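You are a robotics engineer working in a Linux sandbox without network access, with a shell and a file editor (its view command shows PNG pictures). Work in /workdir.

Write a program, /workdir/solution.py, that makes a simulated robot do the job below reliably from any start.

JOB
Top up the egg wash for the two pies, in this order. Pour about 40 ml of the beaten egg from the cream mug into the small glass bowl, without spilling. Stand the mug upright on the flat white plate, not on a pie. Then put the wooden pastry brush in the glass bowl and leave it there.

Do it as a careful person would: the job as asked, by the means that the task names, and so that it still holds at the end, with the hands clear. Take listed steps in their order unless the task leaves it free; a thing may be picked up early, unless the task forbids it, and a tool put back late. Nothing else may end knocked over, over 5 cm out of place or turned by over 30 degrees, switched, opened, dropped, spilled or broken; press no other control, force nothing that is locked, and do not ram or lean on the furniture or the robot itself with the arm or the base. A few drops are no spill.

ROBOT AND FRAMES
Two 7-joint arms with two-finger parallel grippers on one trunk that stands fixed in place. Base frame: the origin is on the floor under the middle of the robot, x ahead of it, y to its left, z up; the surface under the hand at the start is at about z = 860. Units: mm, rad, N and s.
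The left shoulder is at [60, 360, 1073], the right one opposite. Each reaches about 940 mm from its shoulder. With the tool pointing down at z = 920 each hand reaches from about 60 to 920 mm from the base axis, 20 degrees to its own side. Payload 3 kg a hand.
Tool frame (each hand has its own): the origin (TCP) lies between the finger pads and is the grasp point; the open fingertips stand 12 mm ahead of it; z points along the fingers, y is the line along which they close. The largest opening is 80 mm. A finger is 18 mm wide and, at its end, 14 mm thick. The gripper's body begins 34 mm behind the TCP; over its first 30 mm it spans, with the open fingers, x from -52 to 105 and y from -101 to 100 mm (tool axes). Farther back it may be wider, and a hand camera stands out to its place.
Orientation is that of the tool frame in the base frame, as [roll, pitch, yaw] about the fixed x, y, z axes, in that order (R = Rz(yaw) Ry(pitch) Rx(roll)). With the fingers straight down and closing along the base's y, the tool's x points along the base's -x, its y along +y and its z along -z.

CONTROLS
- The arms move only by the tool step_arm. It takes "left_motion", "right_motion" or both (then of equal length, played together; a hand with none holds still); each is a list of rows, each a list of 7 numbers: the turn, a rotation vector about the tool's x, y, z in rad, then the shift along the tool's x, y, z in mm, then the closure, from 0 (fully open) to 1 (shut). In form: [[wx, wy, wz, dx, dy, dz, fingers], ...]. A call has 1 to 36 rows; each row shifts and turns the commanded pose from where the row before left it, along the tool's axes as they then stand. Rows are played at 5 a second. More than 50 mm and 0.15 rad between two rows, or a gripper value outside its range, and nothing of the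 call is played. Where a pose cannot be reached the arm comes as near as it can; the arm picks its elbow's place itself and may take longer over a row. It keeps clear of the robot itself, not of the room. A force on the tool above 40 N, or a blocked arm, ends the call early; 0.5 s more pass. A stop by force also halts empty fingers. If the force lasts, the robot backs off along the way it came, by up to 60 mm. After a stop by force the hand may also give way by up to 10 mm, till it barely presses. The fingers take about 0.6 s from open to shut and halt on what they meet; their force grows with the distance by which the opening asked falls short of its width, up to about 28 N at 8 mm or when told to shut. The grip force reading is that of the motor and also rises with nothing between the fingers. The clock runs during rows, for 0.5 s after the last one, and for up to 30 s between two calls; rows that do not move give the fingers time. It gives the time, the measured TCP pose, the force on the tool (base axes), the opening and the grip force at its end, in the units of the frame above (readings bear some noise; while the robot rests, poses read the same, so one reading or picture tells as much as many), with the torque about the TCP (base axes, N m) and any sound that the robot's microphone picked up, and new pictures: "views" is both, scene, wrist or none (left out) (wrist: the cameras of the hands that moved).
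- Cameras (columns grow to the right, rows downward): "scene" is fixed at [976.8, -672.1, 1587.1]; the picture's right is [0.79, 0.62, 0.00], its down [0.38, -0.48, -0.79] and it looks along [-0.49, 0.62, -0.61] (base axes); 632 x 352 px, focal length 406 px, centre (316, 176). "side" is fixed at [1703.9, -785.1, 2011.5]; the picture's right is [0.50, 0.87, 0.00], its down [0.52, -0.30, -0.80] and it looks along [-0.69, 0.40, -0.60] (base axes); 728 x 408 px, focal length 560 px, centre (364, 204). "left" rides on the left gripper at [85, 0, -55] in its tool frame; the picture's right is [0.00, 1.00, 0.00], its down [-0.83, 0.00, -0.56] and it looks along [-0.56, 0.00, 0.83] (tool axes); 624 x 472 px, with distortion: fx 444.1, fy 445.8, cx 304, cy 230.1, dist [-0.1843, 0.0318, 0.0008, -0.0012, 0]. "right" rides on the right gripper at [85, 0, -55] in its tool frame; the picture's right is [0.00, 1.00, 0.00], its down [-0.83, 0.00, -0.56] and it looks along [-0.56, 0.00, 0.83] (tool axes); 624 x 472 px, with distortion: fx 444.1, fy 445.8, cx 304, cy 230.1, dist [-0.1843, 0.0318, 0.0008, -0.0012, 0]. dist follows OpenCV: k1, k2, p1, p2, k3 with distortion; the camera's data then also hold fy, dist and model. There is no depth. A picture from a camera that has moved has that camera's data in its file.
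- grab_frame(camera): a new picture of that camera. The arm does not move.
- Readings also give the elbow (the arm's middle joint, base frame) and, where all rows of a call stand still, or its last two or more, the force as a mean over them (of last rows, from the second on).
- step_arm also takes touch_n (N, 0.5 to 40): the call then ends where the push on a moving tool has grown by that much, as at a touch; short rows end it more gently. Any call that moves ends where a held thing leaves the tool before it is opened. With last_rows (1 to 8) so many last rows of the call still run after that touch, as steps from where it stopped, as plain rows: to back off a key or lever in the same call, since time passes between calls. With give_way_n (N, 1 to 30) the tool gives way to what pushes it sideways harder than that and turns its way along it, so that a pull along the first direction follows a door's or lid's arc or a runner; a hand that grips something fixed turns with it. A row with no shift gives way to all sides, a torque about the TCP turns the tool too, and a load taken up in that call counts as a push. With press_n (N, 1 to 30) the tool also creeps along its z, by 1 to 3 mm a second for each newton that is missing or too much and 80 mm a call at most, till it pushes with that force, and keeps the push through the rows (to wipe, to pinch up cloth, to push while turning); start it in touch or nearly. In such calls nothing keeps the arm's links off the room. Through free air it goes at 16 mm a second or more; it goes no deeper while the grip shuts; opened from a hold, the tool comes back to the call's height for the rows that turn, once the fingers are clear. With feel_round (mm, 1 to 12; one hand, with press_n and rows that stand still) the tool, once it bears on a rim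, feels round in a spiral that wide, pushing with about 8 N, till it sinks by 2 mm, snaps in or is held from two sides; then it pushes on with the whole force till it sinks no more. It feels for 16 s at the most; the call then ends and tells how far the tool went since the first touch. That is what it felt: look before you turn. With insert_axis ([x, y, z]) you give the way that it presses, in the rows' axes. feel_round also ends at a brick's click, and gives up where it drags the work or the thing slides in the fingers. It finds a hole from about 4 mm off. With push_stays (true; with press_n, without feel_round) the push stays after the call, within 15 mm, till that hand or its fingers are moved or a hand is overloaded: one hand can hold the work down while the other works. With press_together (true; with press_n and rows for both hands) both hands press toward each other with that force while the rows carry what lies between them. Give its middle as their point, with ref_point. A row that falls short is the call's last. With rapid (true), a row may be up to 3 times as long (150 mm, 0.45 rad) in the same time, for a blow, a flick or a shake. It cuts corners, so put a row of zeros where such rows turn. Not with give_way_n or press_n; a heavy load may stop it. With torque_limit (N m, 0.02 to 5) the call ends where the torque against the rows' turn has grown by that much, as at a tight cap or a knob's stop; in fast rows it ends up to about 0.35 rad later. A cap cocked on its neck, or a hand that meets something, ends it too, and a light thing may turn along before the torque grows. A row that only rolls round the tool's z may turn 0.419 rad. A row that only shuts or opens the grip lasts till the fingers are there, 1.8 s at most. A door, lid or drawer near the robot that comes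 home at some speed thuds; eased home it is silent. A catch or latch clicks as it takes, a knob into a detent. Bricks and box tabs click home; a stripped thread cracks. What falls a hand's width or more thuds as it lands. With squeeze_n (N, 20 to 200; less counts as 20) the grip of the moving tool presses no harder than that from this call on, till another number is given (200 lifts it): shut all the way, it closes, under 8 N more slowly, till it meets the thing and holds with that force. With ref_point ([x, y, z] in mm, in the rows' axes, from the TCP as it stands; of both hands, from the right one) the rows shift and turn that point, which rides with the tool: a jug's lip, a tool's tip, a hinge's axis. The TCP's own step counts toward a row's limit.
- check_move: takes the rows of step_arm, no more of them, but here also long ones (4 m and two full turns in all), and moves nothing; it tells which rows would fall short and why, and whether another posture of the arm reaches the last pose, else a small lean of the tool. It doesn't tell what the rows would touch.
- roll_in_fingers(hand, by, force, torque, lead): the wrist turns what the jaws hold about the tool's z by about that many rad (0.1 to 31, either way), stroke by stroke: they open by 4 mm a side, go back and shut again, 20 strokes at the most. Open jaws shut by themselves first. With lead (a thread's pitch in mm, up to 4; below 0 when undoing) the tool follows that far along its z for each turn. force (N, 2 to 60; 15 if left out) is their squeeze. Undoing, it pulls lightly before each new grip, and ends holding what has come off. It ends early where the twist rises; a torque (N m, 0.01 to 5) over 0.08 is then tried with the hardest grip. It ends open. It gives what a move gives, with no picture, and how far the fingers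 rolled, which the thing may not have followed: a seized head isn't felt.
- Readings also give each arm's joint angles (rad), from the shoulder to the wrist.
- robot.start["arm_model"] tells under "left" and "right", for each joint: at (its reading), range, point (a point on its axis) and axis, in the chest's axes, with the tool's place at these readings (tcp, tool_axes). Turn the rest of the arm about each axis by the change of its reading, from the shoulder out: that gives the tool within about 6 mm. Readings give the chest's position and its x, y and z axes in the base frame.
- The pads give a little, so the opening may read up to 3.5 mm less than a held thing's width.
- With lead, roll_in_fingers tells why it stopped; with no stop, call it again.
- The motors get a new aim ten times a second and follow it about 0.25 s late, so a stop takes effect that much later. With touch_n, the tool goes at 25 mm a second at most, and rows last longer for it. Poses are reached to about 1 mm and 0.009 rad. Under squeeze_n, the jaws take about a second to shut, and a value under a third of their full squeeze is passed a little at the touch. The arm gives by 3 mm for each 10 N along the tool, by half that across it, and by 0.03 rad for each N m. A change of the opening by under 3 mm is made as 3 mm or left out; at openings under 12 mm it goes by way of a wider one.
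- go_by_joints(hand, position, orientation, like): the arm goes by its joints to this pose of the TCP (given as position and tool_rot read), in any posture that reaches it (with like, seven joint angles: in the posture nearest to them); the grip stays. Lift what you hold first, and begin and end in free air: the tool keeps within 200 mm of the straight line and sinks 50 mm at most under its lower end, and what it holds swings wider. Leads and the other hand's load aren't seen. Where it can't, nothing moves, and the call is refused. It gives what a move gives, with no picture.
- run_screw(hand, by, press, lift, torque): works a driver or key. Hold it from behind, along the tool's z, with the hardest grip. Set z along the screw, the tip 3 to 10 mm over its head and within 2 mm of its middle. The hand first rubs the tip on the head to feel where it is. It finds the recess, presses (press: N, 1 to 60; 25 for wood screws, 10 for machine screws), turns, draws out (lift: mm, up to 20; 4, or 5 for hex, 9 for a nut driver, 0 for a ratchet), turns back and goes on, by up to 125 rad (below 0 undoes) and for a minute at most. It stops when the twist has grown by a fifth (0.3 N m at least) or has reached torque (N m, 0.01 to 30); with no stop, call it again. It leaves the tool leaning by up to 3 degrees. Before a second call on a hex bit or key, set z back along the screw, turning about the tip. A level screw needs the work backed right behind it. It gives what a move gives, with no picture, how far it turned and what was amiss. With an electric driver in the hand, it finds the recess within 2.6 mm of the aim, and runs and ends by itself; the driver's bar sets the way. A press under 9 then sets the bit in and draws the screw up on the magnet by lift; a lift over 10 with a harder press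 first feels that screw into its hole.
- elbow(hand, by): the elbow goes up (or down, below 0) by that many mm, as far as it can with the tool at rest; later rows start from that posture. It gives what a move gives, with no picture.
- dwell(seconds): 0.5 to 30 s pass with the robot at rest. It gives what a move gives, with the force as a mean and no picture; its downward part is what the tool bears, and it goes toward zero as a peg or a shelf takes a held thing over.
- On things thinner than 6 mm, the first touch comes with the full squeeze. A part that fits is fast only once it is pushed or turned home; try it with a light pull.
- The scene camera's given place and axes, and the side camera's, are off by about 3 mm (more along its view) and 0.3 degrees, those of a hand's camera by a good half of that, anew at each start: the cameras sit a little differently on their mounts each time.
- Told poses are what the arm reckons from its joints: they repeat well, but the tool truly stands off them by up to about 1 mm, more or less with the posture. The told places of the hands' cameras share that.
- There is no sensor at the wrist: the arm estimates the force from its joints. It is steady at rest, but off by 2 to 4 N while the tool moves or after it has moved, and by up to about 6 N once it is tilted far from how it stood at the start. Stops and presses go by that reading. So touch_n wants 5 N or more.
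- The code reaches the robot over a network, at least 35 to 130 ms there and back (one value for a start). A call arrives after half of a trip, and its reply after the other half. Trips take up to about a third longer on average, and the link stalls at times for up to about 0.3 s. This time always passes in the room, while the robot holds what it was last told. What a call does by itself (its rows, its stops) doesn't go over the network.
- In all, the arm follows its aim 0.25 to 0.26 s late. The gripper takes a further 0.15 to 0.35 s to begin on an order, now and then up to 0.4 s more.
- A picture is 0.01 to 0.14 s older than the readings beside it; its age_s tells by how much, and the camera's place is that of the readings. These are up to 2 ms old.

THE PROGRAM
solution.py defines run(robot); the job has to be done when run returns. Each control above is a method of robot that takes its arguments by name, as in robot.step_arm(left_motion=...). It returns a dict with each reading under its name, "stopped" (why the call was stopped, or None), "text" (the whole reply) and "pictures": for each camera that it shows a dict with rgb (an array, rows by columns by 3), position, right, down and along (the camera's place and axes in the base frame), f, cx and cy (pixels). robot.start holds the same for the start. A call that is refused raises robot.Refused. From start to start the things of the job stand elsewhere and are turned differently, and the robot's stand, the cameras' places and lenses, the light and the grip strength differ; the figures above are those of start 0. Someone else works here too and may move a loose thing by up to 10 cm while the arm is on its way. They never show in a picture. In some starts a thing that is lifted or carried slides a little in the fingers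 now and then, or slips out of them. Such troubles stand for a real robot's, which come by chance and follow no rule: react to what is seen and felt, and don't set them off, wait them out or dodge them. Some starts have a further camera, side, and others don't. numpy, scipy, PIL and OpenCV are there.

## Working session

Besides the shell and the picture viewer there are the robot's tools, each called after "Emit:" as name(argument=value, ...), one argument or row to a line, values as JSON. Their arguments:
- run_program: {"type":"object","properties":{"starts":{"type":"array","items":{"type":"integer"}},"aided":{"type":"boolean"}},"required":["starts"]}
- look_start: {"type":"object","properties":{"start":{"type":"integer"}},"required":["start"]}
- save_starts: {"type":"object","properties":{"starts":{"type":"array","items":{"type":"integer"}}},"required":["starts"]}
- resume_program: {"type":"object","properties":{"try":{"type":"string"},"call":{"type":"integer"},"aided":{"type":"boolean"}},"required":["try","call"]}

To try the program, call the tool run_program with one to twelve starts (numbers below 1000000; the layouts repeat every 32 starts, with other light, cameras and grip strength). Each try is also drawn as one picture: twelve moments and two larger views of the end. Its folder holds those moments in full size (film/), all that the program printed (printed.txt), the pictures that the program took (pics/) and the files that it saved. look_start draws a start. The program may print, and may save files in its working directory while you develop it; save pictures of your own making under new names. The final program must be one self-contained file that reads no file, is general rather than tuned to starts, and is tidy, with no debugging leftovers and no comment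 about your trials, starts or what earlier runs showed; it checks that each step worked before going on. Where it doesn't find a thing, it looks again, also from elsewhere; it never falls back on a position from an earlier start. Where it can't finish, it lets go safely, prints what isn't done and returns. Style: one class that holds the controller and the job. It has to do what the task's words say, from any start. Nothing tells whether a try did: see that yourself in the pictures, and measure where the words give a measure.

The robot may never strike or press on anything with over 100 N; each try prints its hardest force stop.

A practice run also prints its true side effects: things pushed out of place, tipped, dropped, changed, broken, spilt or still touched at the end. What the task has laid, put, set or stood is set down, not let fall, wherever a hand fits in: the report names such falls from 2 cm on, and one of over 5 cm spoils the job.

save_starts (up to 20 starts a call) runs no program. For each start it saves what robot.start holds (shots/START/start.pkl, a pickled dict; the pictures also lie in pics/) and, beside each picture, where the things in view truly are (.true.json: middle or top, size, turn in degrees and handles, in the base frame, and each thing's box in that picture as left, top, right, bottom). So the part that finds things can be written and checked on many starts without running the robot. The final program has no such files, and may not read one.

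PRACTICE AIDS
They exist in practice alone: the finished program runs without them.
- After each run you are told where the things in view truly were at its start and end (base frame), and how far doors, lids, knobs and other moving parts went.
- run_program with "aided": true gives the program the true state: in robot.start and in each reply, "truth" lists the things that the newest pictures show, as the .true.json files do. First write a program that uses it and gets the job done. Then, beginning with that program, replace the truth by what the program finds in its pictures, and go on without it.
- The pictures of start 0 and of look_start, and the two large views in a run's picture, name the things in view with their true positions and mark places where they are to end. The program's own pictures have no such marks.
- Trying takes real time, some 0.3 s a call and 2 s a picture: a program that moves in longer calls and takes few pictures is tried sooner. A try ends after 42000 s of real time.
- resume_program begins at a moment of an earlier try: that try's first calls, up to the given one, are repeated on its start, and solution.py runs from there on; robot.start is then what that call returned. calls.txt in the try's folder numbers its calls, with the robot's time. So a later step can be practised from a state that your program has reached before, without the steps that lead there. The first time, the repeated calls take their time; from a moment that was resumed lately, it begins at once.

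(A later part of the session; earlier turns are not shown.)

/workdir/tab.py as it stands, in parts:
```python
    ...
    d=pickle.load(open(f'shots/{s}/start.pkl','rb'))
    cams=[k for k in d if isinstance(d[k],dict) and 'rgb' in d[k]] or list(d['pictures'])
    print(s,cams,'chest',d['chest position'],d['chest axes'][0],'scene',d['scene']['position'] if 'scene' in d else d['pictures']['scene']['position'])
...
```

```bash
cd /workdir; mkdir -p v; cat > mont.py <<'E'
import sys,pickle,numpy as np,cv2
def load(s): return pickle.load(open(f'/workdir/shots/{s}/start.pkl','rb'))
def pics(d): return d['pictures'] if 'pictures' in d else {k:v for k,v in d.items() if isinstance(v,dict) and 'rgb' in v}
def mont(ims,cols,out,size=None):
    if size: ims=[cv2.resize(i,size,interpolation=cv2.INTER_AREA) for i in ims]
    h=max(i.shape[0] for i in ims); w=max(i.shape[1] for i in ims)
    rows=(len(ims)+cols-1)//cols
    M=np.zeros((rows*h,cols*w,3),np.uint8)
    for k,i in enumerate(ims):
        M[k//cols*h:k//cols*h+i.shape[0],k%cols*w:k%cols*w+i.shape[1]]=i
    cv2.imwrite(out,M[:,:,::-1])
if __name__=='__main__':
    cam=sys.argv[1]; ims=[]
    for s in sys.argv[3:]:
        p=pics(load(s))[cam]; im=p['rgb'].copy(); cv2.putText(im,s,(5,25),0,0.8,(255,0,0),2); ims.append(im); print(s,im.shape,p['f'])
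    mont(ims,3,sys.argv[2])
E
python3 mont.py scene v/m1.png 0 1 2 3 4 5 6 7 8 9 10 11; python3 -c "
from mont import *
d=load(0); print(d.keys())
for s in range(40):
    d=load(s); print(s,list(pics(d)),d['left_position'],d['right_position'],pics(d)['right']['f'],pics(d)['right']['rgb'].shape,pics(d)['right'].get('dist'))
"
```

```text
0 (352, 632, 3) 405.5
1 (352, 632, 3) 483.6
2 (352, 632, 3) 358.8
3 (352, 632, 3) 483.6
4 (352, 632, 3) 290.4
5 (352, 632, 3) 468.9
6 (352, 632, 3) 448.6
7 (352, 632, 3) 314.8
8 (352, 632, 3) 483.6
9 (352, 632, 3) 460.7
10 (352, 632, 3) 309.8
11 (352, 632, 3) 321.1
dict_keys(['stopped', 'text', 'time', 'left_position', 'left_tool_rot', 'left_ft_force', 'left_moment', 'left_finger_gap', 'left_grasp_force', 'left_joint angles', 'left_elbow', 'right_position', 'right_tool_rot', 'right_ft_force', 'right_moment', 'right_finger_gap', 'right_grasp_force', 'right_joint angles', 'right_elbow', 'chest position', 'chest axes', 'pictures', 'arm_model'])
0 ['scene', 'right', 'left', 'side'] [485.2, 213.7, 1226.6] [489.7, -265.9, 1209.3] 444.1 (472, 624, 3) [-0.1843  0.0318  0.0008 -0.0012  0.    ]
1 ['scene', 'right', 'left', 'side'] [628.3, 223.7, 1177.3] [511.6, -217.8, 1145.0] 444.1 (472, 624, 3) [-0.1843  0.0318  0.0008 -0.0012  0.    ]
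2 ['scene', 'right', 'left', 'side'] [558.1, 272.6, 1186.7] [620.6, -238.9, 1239.9] 444.1 (472, 624, 3) [-0.1843  0.0318  0.0008 -0.0012  0.    ]
3 ['scene', 'right', 'left', 'side'] [513.2, 275.0, 1242.5] [540.5, -100.2, 1219.7] 444.1 (472, 624, 3) [-0.1843  0.0318  0.0008 -0.0012  0.    ]
4 ['scene', 'right', 'left', 'side'] [500.5, 161.7, 1191.1] [563.9, -279.1, 1234.0] 444.1 (472, 624, 3) [-0.1843  0.0318  0.0008 -0.0012  0.    ]
5 ['scene', 'right', 'left', 'side'] [670.0, 148.9, 1161.0] [510.8, -262.6, 1239.6] 444.1 (472, 624, 3) [-0.1843  0.0318  0.0008 -0.0012  0.    ]
6 ['scene', 'right', 'left', 'side'] [462.2, 276.8, 1211.0] [632.4, -226.2, 1227.5] 444.1 (472, 624, 3) [-0.1843  0.0318  0.0008 -0.0012  0.    ]
7 ['scene', 'right', 'left', 'side'] [549.1, 106.5, 1207.1] [543.5, -266.1, 1250.3] 444.1 (472, 624, 3) [-0.1843  0.0318  0.0008 -0.0012  0.    ]
8 ['scene', 'right', 'left', 'side'] [577.9, 175.7, 1252.7] [556.6, -400.8, 1168.8] 444.1 (472, 624, 3) [-0.1843  0.0318  0.0008 -0.0012  0.    ]
9 ['scene', 'right', 'left', 'side'] [471.2, 118.1, 1234.0] [539.0, -247.6, 1216.3] 444.1 (472, 624, 3) [-0.1843  0.0318  0.0008 -0.0012  0.    ]
10 ['scene', 'right', 'left', 'side'] [582.6, 268.5, 1188.3] [511.5, -267.5, 1194.8] 444.1 (472, 624, 3) [-0.1843  0.0318  0.0008 -0.0012  0.    ]
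11 ['scene', 'right', 'left', 'side'] [644.4, 210.1, 1223.9] [502.2, -234.1, 1225.3] 444.1 (472, 624, 3) [-0.1843  0.0318  0.0008 -0.0012  0.    ]
12 ['scene', 'right', 'left', 'side'] [478.6, 226.2, 1251.1] [579.4, -203.1, 1170.5] 444.1 (472, 624, 3) [-0.1843  0.0318  0.0008 -0.0012  0.    ]
13 ['scene', 'right', 'left', 'side'] [595.8, 124.1, 1155.3] [498.3, -245.6, 1151.8] 444.1 (472, 624, 3) [-0.1843  0.0318  0.0008 -0.0012  0.    ]
14 ['scene', 'right', 'left', 'side'] [573.6, 196.1, 1228.6] [485.9, -256.5, 1196.9] 444.1 (472, 624, 3) [-0.1843  0.0318  0.0008 -0.0012  0.    ]
15 ['scene', 'right', 'left', 'side'] [541.7, 125.0, 1169.9] [566.3, -268.2, 1147.8] 444.1 (472, 624, 3) [-0.1843  0.0318  0.0008 -0.0012  0.    ]
16 ['scene', 'right', 'left', 'side'] [538.6, 201.7, 1163.1] [520.1, -278.3, 1145.4] 444.1 (472, 624, 3) [-0.1843  0.0318  0.0008 -0.0012  0.    ]
17 ['scene', 'right', 'left', 'side'] [509.2, 208.4, 1189.6] [554.3, -241.4, 1181.4] 444.1 (472, 624, 3) [-0.1843  0.0318  0.0008 -0.0012  0.    ]
18 ['scene', 'right', 'left', 'side'] [648.6, 198.1, 1197.0] [487.4, -237.0, 1223.8] 444.1 (472, 624, 3) [-0.1843  0.0318  0.0008 -0.0012  0.    ]
19 ['scene', 'right', 'left', 'side'] [471.7, 241.3, 1165.1] [536.5, -216.8, 1163.9] 444.1 (472, 624, 3) [-0.1843  0.0318  0.0008 -0.0012  0.    ]
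20 ['scene', 'right', 'left', 'side'] [479.0, 288.1, 1195.4] [511.1, -176.5, 1191.7] 444.1 (472, 624, 3) [-0.1843  0.0318  0.0008 -0.0012  0.    ]
21 ['scene', 'right', 'left', 'side'] [644.0, 222.1, 1158.5] [558.5, -363.3, 1220.4] 444.1 (472, 624, 3) [-0.1843  0.0318  0.0008 -0.0012  0.    ]
22 ['scene', 'right', 'left', 'side'] [549.5, 188.4, 1206.7] [470.9, -265.5, 1180.2] 444.1 (472, 624, 3) [-0.1843  0.0318  0.0008 -0.0012  0.    ]
23 ['scene', 'right', 'left', 'side'] [545.6, 241.6, 1147.1] [532.2, -271.3, 1208.8] 444.1 (472, 624, 3) [-0.1843  0.0318  0.0008 -0.0012  0.    ]
24 ['scene', 'right', 'left', 'side'] [507.7, 208.4, 1168.0] [592.3, -308.0, 1148.8] 444.1 (472, 624, 3) [-0.1843  0.0318  0.0008 -0.0012  0.    ]
25 ['scene', 'right', 'left', 'side'] [606.6, 141.1, 1206.8] [589.3, -308.9, 1212.3] 444.1 (472, 624, 3) [-0.1843  0.0318  0.0008 -0.0012  0.    ]
26 ['scene', 'right', 'left', 'side'] [331.8, 52.3, 1146.0] [500.8, -355.7, 1165.0] 444.1 (472, 624, 3) [-0.1843  0.0318  0.0008 -0.0012  0.    ]
27 ['scene', 'right', 'left', 'side'] [477.2, 87.0, 1200.7] [470.8, -320.5, 1151.0] 444.1 (472, 624, 3) [-0.1843  0.0318  0.0008 -0.0012  0.    ]
28 ['scene', 'right', 'left', 'side'] [596.4, 359.5, 1189.4] [572.8, -264.8, 1216.4] 444.1 (472, 624, 3) [-0.1843  0.0318  0.0008 -0.0012  0.    ]
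29 ['scene', 'right', 'left', 'side'] [596.0, 246.9, 1183.3] [517.1, -191.6, 1189.3] 444.1 (472, 624, 3) [-0.1843  0.0318  0.0008 -0.0012  0.    ]
30 ['scene', 'right', 'left', 'side'] [601.8, 229.8, 1176.7] [498.9, -308.8, 1220.1] 444.1 (472, 624, 3) [-0.1843  0.0318  0.0008 -0.0012  0.    ]
31 ['scene', 'right', 'left', 'side'] [479.3, 271.7, 1205.9] [522.5, -154.7, 1252.6] 444.1 (472, 624, 3) [-0.1843  0.0318  0.0008 -0.0012  0.    ]
32 ['scene', 'right', 'left', 'side'] [605.8, 252.3, 1225.5] [531.6, -232.4, 1180.0] 444.1 (472, 624, 3) [-0.1843  0.0318  0.0008 -0.0012  0.    ]
33 ['scene', 'right', 'left', 'side'] [613.5, 235.2, 1181.9] [554.1, -236.1, 1209.6] 444.1 (472, 624, 3) [-0.1843  0.0318  0.0008 -0.0012  0.    ]
34 ['scene', 'right', 'left', 'side'] [648.7, 222.8, 1178.4] [621.5, -288.9, 1155.3] 444.1 (472, 624, 3) [-0.1843  0.0318  0.0008 -0.0012  0.    ]
35 ['scene', 'right', 'left', 'side'] [493.5, 308.3, 1171.1] [641.1, -149.9, 1221.1] 444.1 (472, 624, 3) [-0.1843  0.0318  0.0008 -0.0012  0.    ]
36 ['scene', 'right', 'left', 'side'] [654.9, 188.8, 1155.5] [550.6, -241.4, 1160.2] 444.1 (472, 624, 3) [-0.1843  0.0318  0.0008 -0.0012  0.    ]
37 ['scene', 'right', 'left', 'side'] [533.4, 140.1, 1204.4] [434.0, -312.5, 1248.0] 444.1 (472, 624, 3) [-0.1843  0.0318  0.0008 -0.0012  0.    ]
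38 ['scene', 'right', 'left', 'side'] [527.3, 235.4, 1225.8] [596.1, -257.9, 1196.4] 444.1 (472, 624, 3) [-0.1843  0.0318  0.0008 -0.0012  0.    ]
39 ['scene', 'right', 'left', 'side'] [571.6, 176.4, 1251.6] [484.7, -228.0, 1218.6] 444.1 (472, 624, 3) [-0.1843  0.0318  0.0008 -0.0012  0.    ]
```

View /workdir/v/m1.png

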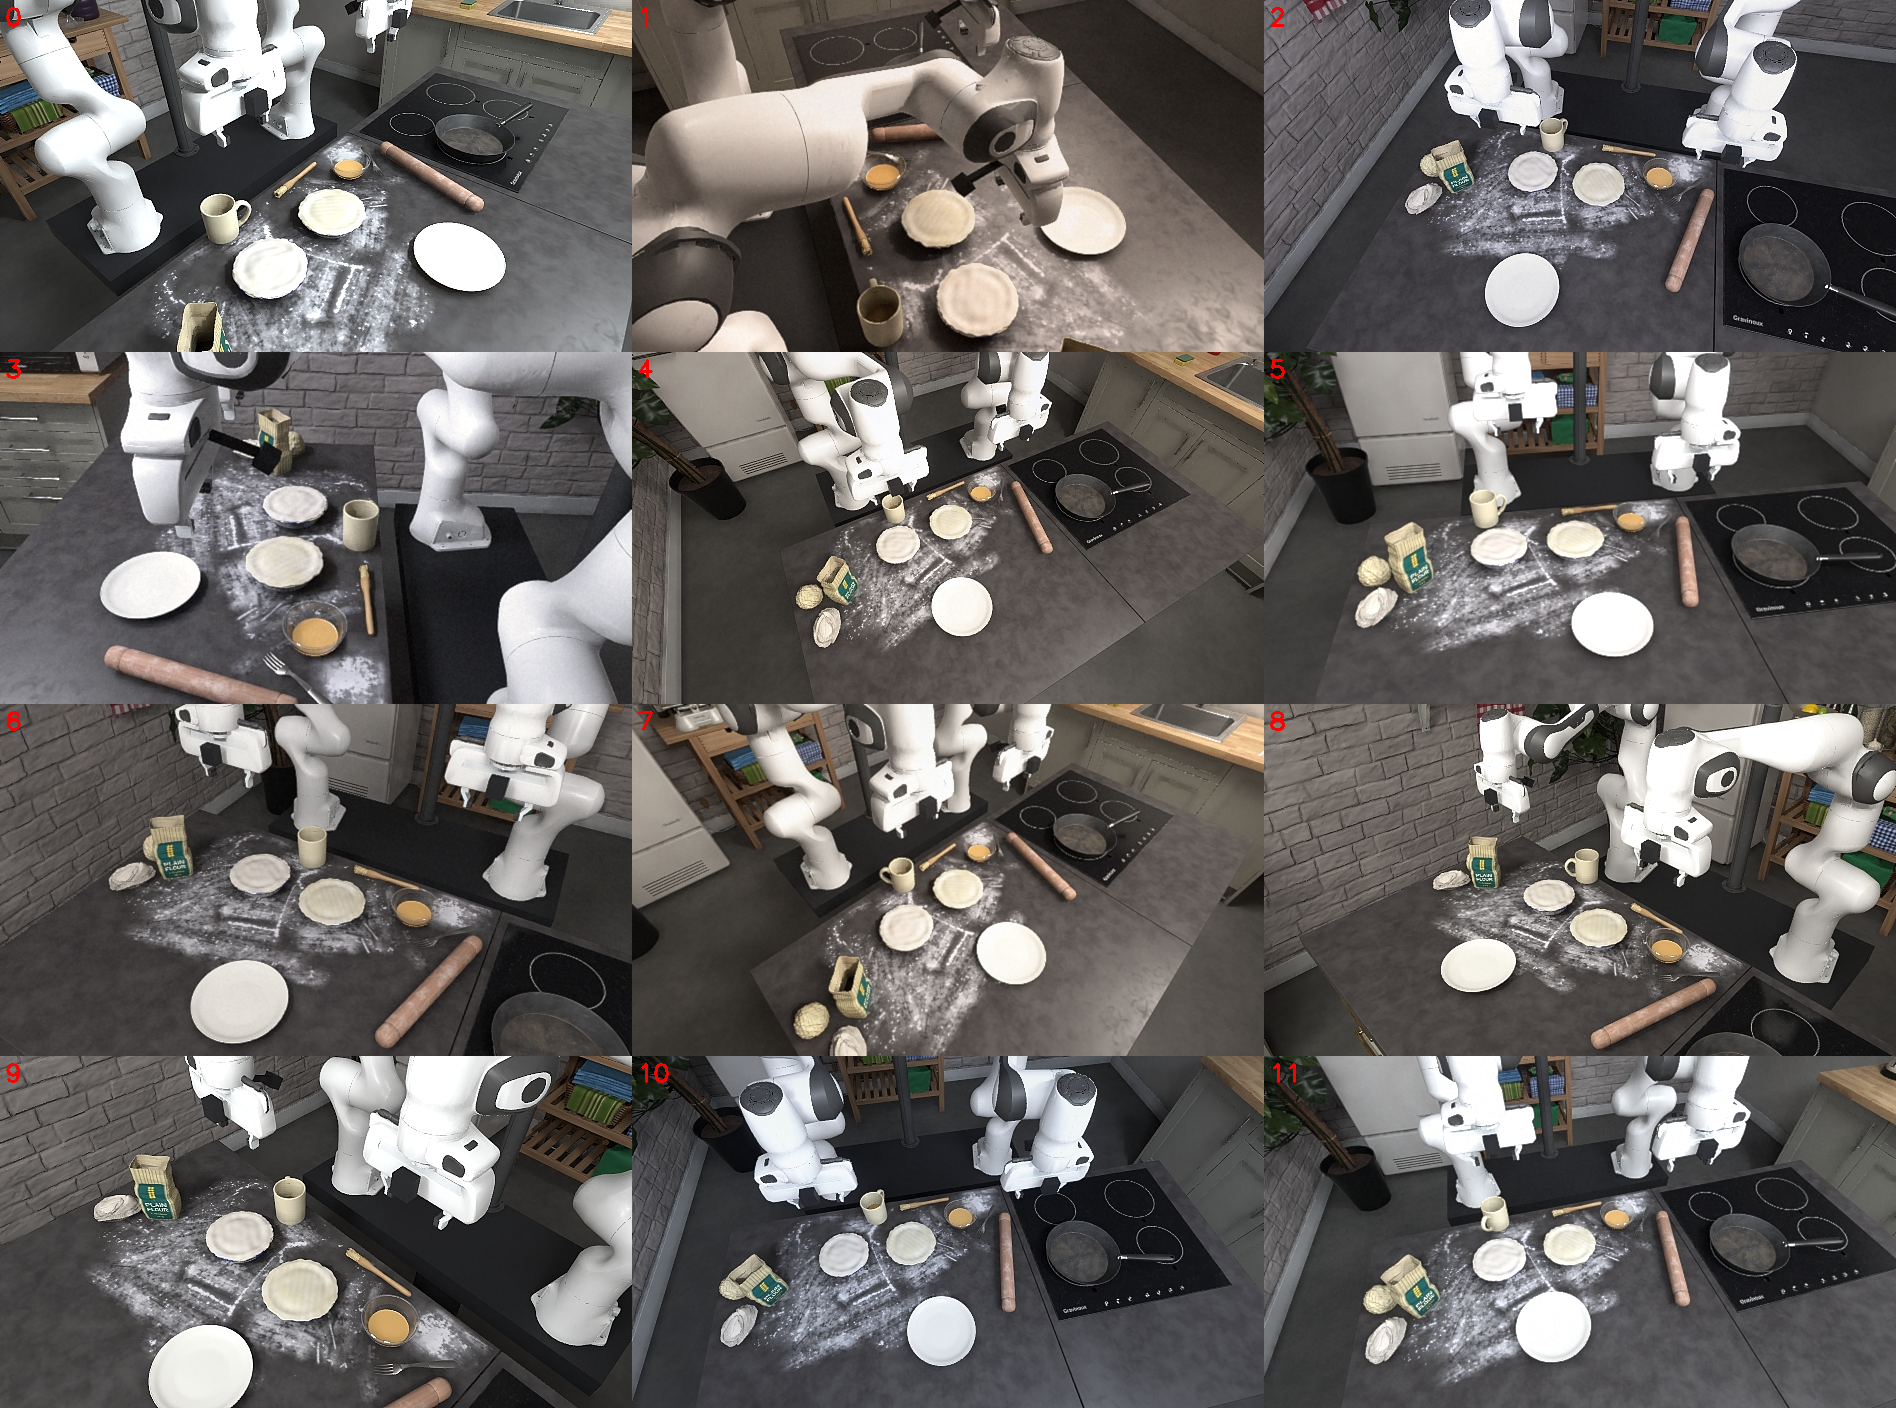

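```bash
cd /workdir; cat > base.py <<'E'
import numpy as np, pickle
from scipy.spatial.transform import Rotation as Rot

def rot(v): return Rot.from_rotvec(v).as_matrix()
def unit(v):
    v=np.asarray(v,float); return v/np.linalg.norm(v)
CAM_AT=np.array([85.,0,-55]); CAM_ALONG=unit([-0.563,0,0.826])
CAM_R=np.array([[0,1,0],np.cross(CAM_ALONG,[0,1,0]),CAM_ALONG]).T
DOWN=np.diag([-1.,1,-1])
class Ctl:
    def __init__(s,robot):
        s.robot=robot; s.last=robot.start; s.grip={'left':0.,'right':0.}; s.log=[]
        s.truth={}
        s.take(robot.start)
    def take(s,r):
        if 'left_position' in r: s.last=r
        for t in r.get('truth',[]) or []: s.truth[t['name']]=t
        return r
    def pose(s,h):
        return np.array(s.last[h+'_position'],float),Rot.from_euler('xyz',s.last[h+'_tool_rot']).as_matrix()
    def rows(s,h,poses,grip=None):
        p,R=s.pose(h); out=[]
        if grip is not None: s.grip[h]=grip
        for q,Q in poses:
            out.append([*Rot.from_matrix(R.T@Q).as_rotvec(),*(R.T@(q-p)),s.grip[h]]); p,R=q,Q
        return [[float(x) for x in r] for r in out]
    def line(s,p,R,q,Q,mm=40,rad=0.12):
        w=Rot.from_matrix(R.T@Q).as_rotvec()
        n=int(max(1,np.ceil(np.linalg.norm(q-p)/mm),np.ceil(np.linalg.norm(w)/rad)))
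        return [(p+(q-p)*k/n,R@rot(w*k/n)) for k in range(1,n+1)]
    def play(s,h,poses,grip=None,**kw):
        views=kw.pop('views',None)
        for i in range(0,len(poses),36):
            k=dict(kw)
            if views and i+36>=len(poses): k['views']=views
            r=s.take(s.robot.step_arm(**{h+'_motion':s.rows(h,poses[i:i+36],grip)},**k))
            if r['stopped']: print('STOP',r['stopped']); break
        return r
    def move(s,h,q,Q,mm=40,rad=0.12,**kw):
        q=np.asarray(q,float)
        r=s.play(h,s.line(*s.pose(h),q,Q,mm,rad),**kw)
        p,R=s.pose(h)
        print('move',h,q.round(1),'err',(p-q).round(1),round(np.linalg.norm(Rot.from_matrix(R.T@Q).as_rotvec()),4),'q',s.last[h+'_joint angles'],'F',s.last[h+'_ft_force'],'t',s.last['time'])
        return r
    def view_pose(s,target,dist,tilt,yaw):
        "camera looks at target, tilt from the vertical (positive: looks toward yaw)"
        a=np.array([np.sin(tilt)*np.cos(yaw),np.sin(tilt)*np.sin(yaw),-np.cos(tilt)])
        r=np.array([-np.sin(yaw),np.cos(yaw),0])
        C=np.array([r,np.cross(a,r),a]).T
        R=C@CAM_R.T
        return np.asarray(target,float)-a*dist-R@CAM_AT,R
    def grab(s,cam,tag=''):
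        r=s.robot.grab_frame(camera=cam); s.take(r)
        p=r['pictures'][cam]; s.log.append((tag,cam,p,r.get('truth'),{k:v for k,v in s.last.items() if k not in('pictures','arm_model')})); return p
    def save(s): pickle.dump(s.log,open('log.pkl','wb'))
E
cat > e1.py <<'E'
def run(robot):
    c=Ctl(robot)
    print(robot.start['truth'])
    T=c.truth
    mug=np.array(T['mug']['centre']); bowl=np.array(T['glass bowl']['centre']); br=np.array(T['pastry brush']['centre'])
    r=c.move('right',*c.view_pose(mug,330,0.15,0)); print(r['text']); print(r.keys())
    r=robot.grab_frame(camera='right'); print(r.keys(), r['text'])
    c.grab('right','mugtop')
    c.move('right',*c.view_pose(mug,260,0.0,0)); c.grab('right','mugtop2')
    c.move('right',*c.view_pose(mug,260,0.6,0)); c.grab('right','mug3')
    c.move('left',*c.view_pose(bowl,300,0.1,0)); c.grab('left','bowl')
    c.move('left',*c.view_pose(bowl,230,0.7,-0.6)); c.grab('left','bowl2')
    c.move('left',*c.view_pose(br,260,0.0,0)); c.grab('left','brush')
    c.move('left',*c.view_pose(br,260,0.8,-0.3)); c.grab('left','brush2')
    c.move('right',[450,-450,1250],DOWN)
    c.move('left',*c.view_pose(mug,230,1.0,-1.2)); c.grab('left','mug4')
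    c.save()
E
cat base.py e1.py > solution.py
```

```text
(no output)
```

Emit:
run_program(
  starts=[2],
  aided=true,
)

```text
start 2: the program ran to its end; ended at 22 s after 18 calls; force stops 0; side effects: none; picture: runs/003_start2/film.png
truly, at the start (base frame, mm): mug middle [328.0, -209.0, 907.0], turned 152.0 degrees; glass bowl middle [421.0, 167.0, 887.0], turned 90.0 degrees; side plate middle [867.0, -157.0, 870.0], turned 179.0 degrees; pastry brush middle [321.0, 51.0, 869.0], turned -87.0 degrees; rolling pin middle [609.0, 280.0, 881.0], turned -15.0 degrees; fork middle [441.0, 259.0, 866.0], turned -38.0 degrees; meat pie middle [497.0, -242.0, 881.0], turned 90.0 degrees; flour bag middle [577.0, -471.0, 946.0], turned 134.0 degrees; frying pan middle [671.0, 595.0, 903.0], turned 70.0 degrees; meat pie middle [498.0, -22.0, 881.0], turned 90.0 degrees
truly, at the end (base frame, mm): mug middle [328.0, -209.0, 907.0], turned 152.0 degrees; glass bowl middle [421.0, 167.0, 887.0], turned 90.0 degrees; side plate middle [867.0, -157.0, 870.0], turned 179.0 degrees; pastry brush middle [321.0, 51.0, 869.0], turned -87.0 degrees; meat pie middle [498.0, -22.0, 881.0], turned 90.0 degrees; meat pie middle [497.0, -242.0, 881.0], turned 90.0 degrees; flour bag middle [577.0, -471.0, 946.0], turned 134.0 degrees; dough ball middle [538.0, -583.0, 884.0]; fork middle [441.0, 259.0, 866.0], turned -38.0 degrees; pastry trimmings middle [662.0, -556.0, 876.0]
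 331.4 -209.  1146.9] err [ 0.6  0.4 -0.8] 0.0067 q [0.22, -0.513, 0.141, 2.34, 0.211, 1.733, 0.323] F [-0.2, -0.1, 0.7] t 3.0
time: 3.0
left_position: [558.2, 272.6, 1186.7]
left_tool_rot: [3.141, 0.0, 3.141]
left_ft_force: [0.3, -0.6, 0.6]
left_moment: [-0.03, 0.26, 0.04]
left_finger_gap: 80.0
left_grasp_force: 0.1
left_joint angles: [0.077, -0.18, 0.089, 1.974, 0.016, 1.346, 0.162]
left_elbow: [82.9, 351.1, 1399.0]
right_position: [332.0, -208.6, 1146.1]
right_tool_rot: [-3.138, -0.444, 3.136]
right_ft_force: [-0.2, -0.1, 0.7]
right_moment: [0.1, -0.03, 0.03]
right_finger_gap: 80.0
right_grasp_force: 0.0
right_joint angles: [0.22, -0.513, 0.141, 2.34, 0.211, 1.733, 0.323]
right_elbow: [-23.9, -367.1, 1388.1]
right joints allow a turn about the tool's z of: [2.967, -5.236]
chest position: [0.0, -0.0, 1072.9]
chest axes: [[1.0, 0.0, 0.0], [0.0, 1.0, 0.0], [0.0, 0.0, 1.0]]
dict_keys(['stopped', 'text', 'time', 'left_position', 'left_tool_rot', 'left_ft_force', 'left_moment', 'left_finger_gap', 'left_grasp_force', 'left_joint angles', 'left_elbow', 'right_position', 'right_tool_rot', 'right_ft_force', 'right_moment', 'right_finger_gap', 'right_grasp_force', 'right_joint angles', 'right_elbow', "right joints allow a turn about the tool's z of", 'chest position', 'chest axes', 'truth', 'pictures'])
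dict_keys(['stopped', 'text', 'taken', 'truth', 'pictures']) taken
move right [ 367.3 -209.  1073.7] err [-1.2  0.3  0.7] 0.0079 q [0.204, -0.264, 0.126, 2.318, 0.213, 1.665, 0.269] F [0.2, 0.1, 0.8] t 5.4
move right [ 266.3 -209.  1066.7] err [ 0.3  0.6 -0.7] 0.0024 q [0.323, -1.04, 0.278, 2.88, 0.248, 1.293, 0.396] F [-1.5, -0.4, -0.3] t 8.1
move left [ 439.4  167.  1096.6] err [-0.2  0.1  0. ] 0.0034 q [0.178, -0.098, 0.197, 2.075, 0.194, 1.632, 0.339] F [1.2, -0.6, 0.0] t 9.9
move left [ 373.1  199.8 1016.8] err [ 0.8 -0.6 -0.2] 0.0071 q [0.309, -0.613, 0.168, 2.822, 0.155, 0.827, -0.255] F [1.4, -0.1, 1.1] t 12.3
move left [ 360.3   51.  1035.7] err [ 0.1 -0.2  0. ] 0.008 q [0.302, -0.021, 0.342, 2.169, 0.346, 1.497, 0.529] F [0.7, -0.1, 1.2] t 14.7
move left [ 232.9   78.3 1013.3] err [ 0.4 -0.8 -0.5] 0.0036 q [0.571, -0.813, 0.571, 2.909, 0.374, 0.831, 0.483] F [1.0, -0.1, 0.7] t 17.0
move right [ 450. -450. 1250.] err [-0.8  0.5  2.1] 0.0042 q [0.051, -0.503, -0.206, 2.094, -0.098, 1.539, -0.131] F [-1.2, 0.6, 0.9] t 19.8
move left [ 294.  -121.6 1013.9] err [0.3 0.4 0.5] 0.0052 q [0.614, -0.11, 0.515, 2.482, 0.234, 0.363, -0.269] F [1.5, -0.8, 3.4] t 22.1
```

```bash
cd /workdir; ls runs/003_start2 runs/003_start2/pics; head -c 1500 runs/003_start2/printed.txt; cat runs/003_start2/calls.txt | head -20; python3 -c "
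import pickle
from mont import *
L=pickle.load(open('runs/003_start2/log.pkl','rb'))
mont([l[2]['rgb'] for l in L],3,'v/a.png')
"
```

```text
runs/003_start2:
calls.txt
film
film.png
log.pkl
pics
printed.txt
solution.py

runs/003_start2/pics:
000_left.json
000_left.png
000_right.json
000_right.png
000_scene.json
000_scene.png
000_side.json
000_side.png
002_right.json
002_right.png
003_right.json
003_right.png
006_right.json
006_right.png
008_right.json
008_right.png
010_left.json
010_left.png
013_left.json
013_left.png
015_left.json
015_left.png
017_left.json
017_left.png
021_left.json
021_left.png
[{'name': 'mug', 'centre': [328.0, -209.0, 907.0], 'size': [116.0, 78.0, 95.0], 'yaw': 152.0, 'tilt': 0, 'foot_top_z': [860.0, 955.0], 'handles': [[280.0, -184.0, 915.0]]}, {'name': 'glass bowl', 'centre': [421.0, 167.0, 887.0], 'size': [114.0, 112.0, 55.0], 'yaw': 90.0, 'tilt': 0, 'foot_top_z': [860.0, 915.0]}, {'name': 'side plate', 'centre': [867.0, -157.0, 870.0], 'size': [200.0, 197.0, 20.0], 'yaw': 179.0, 'tilt': 0, 'foot_top_z': [860.0, 880.0]}, {'name': 'pastry brush', 'centre': [321.0, 51.0, 869.0], 'size': [185.0, 19.0, 20.0], 'yaw': -87.0, 'tilt': 18, 'foot_top_z': [853.0, 884.0]}, {'name': 'rolling pin', 'centre': [609.0, 280.0, 881.0], 'size': [360.0, 42.0, 42.0], 'yaw': -15.0, 'tilt': 8, 'foot_top_z': [857.0, 904.0]}, {'name': 'fork', 'centre': [441.0, 259.0, 866.0], 'size': [170.0, 24.0, 12.0], 'yaw': -38.0, 'tilt': 0, 'foot_top_z': [860.0, 872.0]}, {'name': 'meat pie', 'centre': [497.0, -242.0, 881.0], 'size': [159.0, 159.0, 43.0], 'yaw': 90.0, 'tilt': 0, 'foot_top_z': [860.0, 903.0]}, {'name': 'flour bag', 'centre': [577.0, -471.0, 946.0], 'size': [98.0, 62.0, 173.0], 'yaw': 134.0, 'tilt': 0, 'foot_top_z': [860.0, 1033.0]}, {'name': 'frying pan', 'centre': [671.0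, 595.0, 903.0], 'size': [387.0, 238.0, 73.0], 'yaw': 70.0, 'tilt': 0, 'foot_top_z': [866.0, 939.0], 'handles': [[717.0, 722.0, 920.0]]}, {'name': 'meat pie', 'centre': [498.0, -22.0, 881.0], 'size': [165.0, 165.0, 43.0], 'yaw': 90.0, 'tilt': 0, 'foot_top_z': [860.0, 903.0]}]
move right [ 331.4 -209. 1 3.0 s step_arm
2 3.2 s grab_frame
3 3.3 s grab_frame
4 5.4 s step_arm
5 5.5 s grab_frame
6 8.1 s step_arm
7 8.3 s grab_frame
8 9.9 s step_arm
9 10.1 s grab_frame
10 12.3 s step_arm
11 12.4 s grab_frame
12 14.7 s step_arm
13 14.8 s grab_frame
14 17.0 s step_arm
15 17.3 s grab_frame
16 19.8 s step_arm
17 22.1 s step_arm
18 22.2 s grab_frame
```

View /workdir/v/a.png

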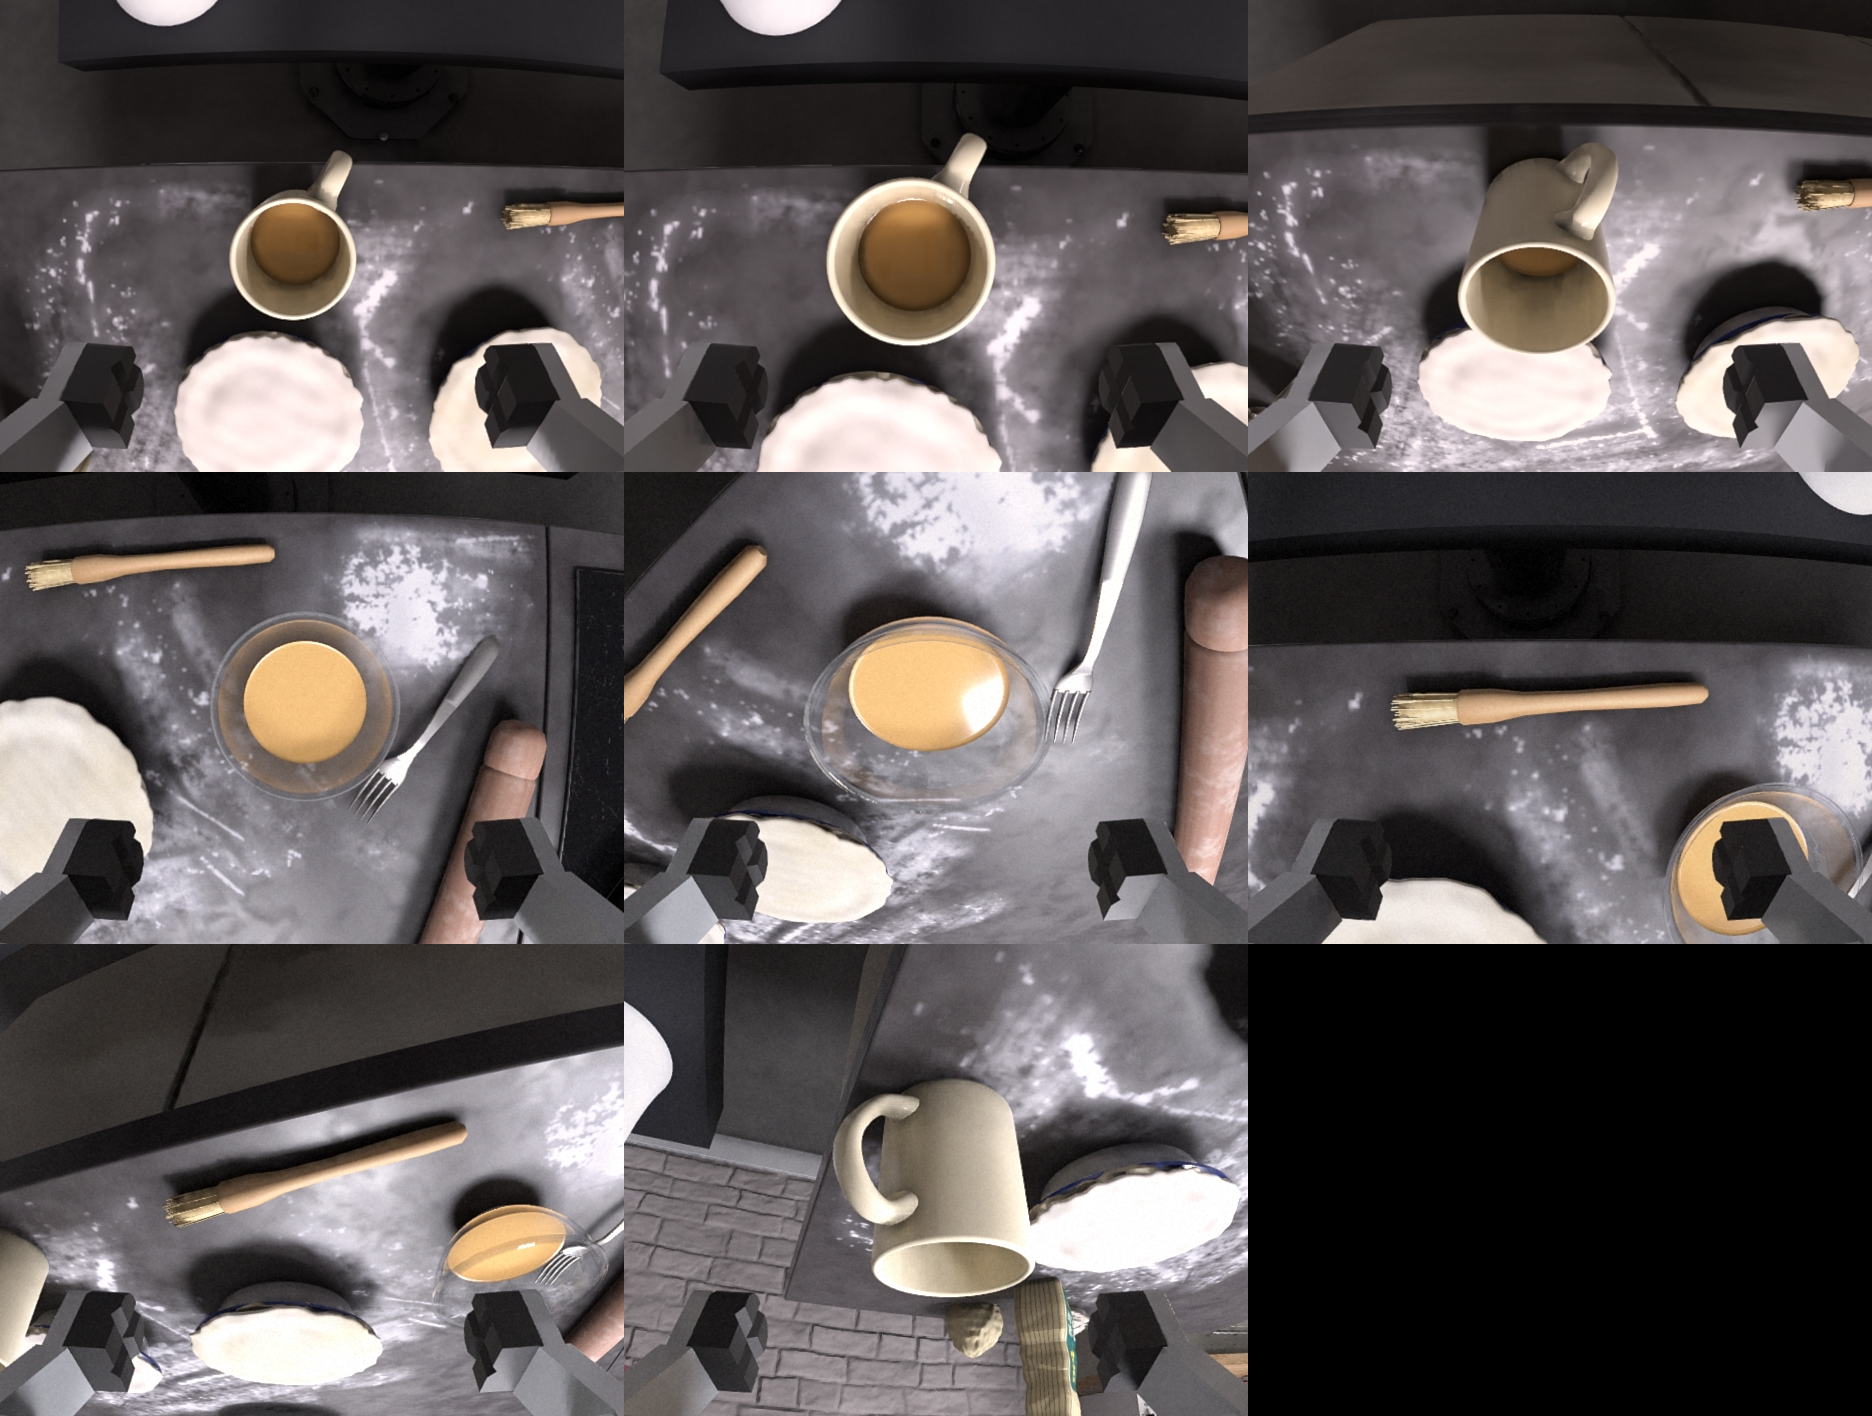

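```bash
cd /workdir; cat > cam.py <<'E'
import numpy as np, cv2
class Cam:
    def __init__(s,p):
        s.rgb=p['rgb']; s.c=np.array(p['position'],float)
        s.R=np.array([p['right'],p['down'],p['along']],float).T
        s.K=np.array([[p['f'],0,p['cx']],[0,p.get('fy',p['f']),p['cy']],[0,0,1.]])
        s.d=np.array(p.get('dist',np.zeros(5)),float)
    def px(s,P):
        P=np.asarray(P,float); q=(P-s.c)@s.R
        x=q[...,0]/q[...,2]; y=q[...,1]/q[...,2]; r2=x*x+y*y
        k1,k2,p1,p2,k3=s.d; g=1+r2*(k1+r2*(k2+r2*k3))
        u=x*g+2*p1*x*y+p2*(r2+2*x*x); v=y*g+p1*(r2+2*y*y)+2*p2*x*y
        return np.stack([u*s.K[0,0]+s.K[0,2],v*s.K[1,1]+s.K[1,2]],-1)
    def ray(s,uv):
        n=cv2.undistortPointsIter(np.asarray(uv,float).reshape(-1,1,2),s.K,s.d,None,None,(3,30,1e-6)).reshape(-1,2)
        return np.c_[n,np.ones(len(n))]@s.R.T
    def on(s,uv,z):
        d=s.ray(uv); return s.c+d*((z-s.c[2])/d[:,2])[:,None]
    def plane(s,o,ex,ey,n,m,res):
        i,j=np.meshgrid(np.arange(n)-n/2,np.arange(m)-m/2)
        P=np.asarray(o,float)+i[...,None]*res*np.asarray(ex)+j[...,None]*res*np.asarray(ey)
        uv=s.px(P).astype(np.float32)
        return cv2.remap(s.rgb,uv[...,0],uv[...,1],cv2.INTER_CUBIC)
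def grid(im,res,step=10):
    im=im.copy(); m,n=im.shape[:2]; o=im.copy()
    for k in range(-30,31):
        x=int(n/2+k*step/res); y=int(m/2+k*step/res); col=(255,0,0) if k==0 else (0,255,255) if k%5==0 else (0,160,0)
        cv2.line(o,(x,0),(x,m),col,1); cv2.line(o,(0,y),(n,y),col,1)
    return cv2.addWeighted(im,.65,o,.35,0)
E
python3 -c "
import pickle
from mont import *; from cam import *
L=pickle.load(open('runs/003_start2/log.pkl','rb'))
C=[Cam(l[2]) for l in L]
a=np.radians(152); h=[np.cos(a),np.sin(a),0]; n=[-h[1],h[0],0]
ims=[grid(C[1].plane([328,-209,955],h,n,620,620,.28),.28),grid(C[7].plane([328,-209,907],h,[0,0,-1],620,620,.28),.28),
grid(C[3].plane([421,167,915],[1,0,0],[0,1,0],620,620,.22),.22)]
a=np.radians(-87); h=[np.cos(a),np.sin(a),0]; n=[-h[1],h[0],0]
mont(ims,3,'v/a.png')
mont([grid(C[5].plane([321,51,869],h,n,1400,260,.15),.15),grid(C[6].plane([321,51,869],h,[0,0,-1],1400,260,.15),.15)],1,'v/b.png')
"
```

```text
(no output)
```

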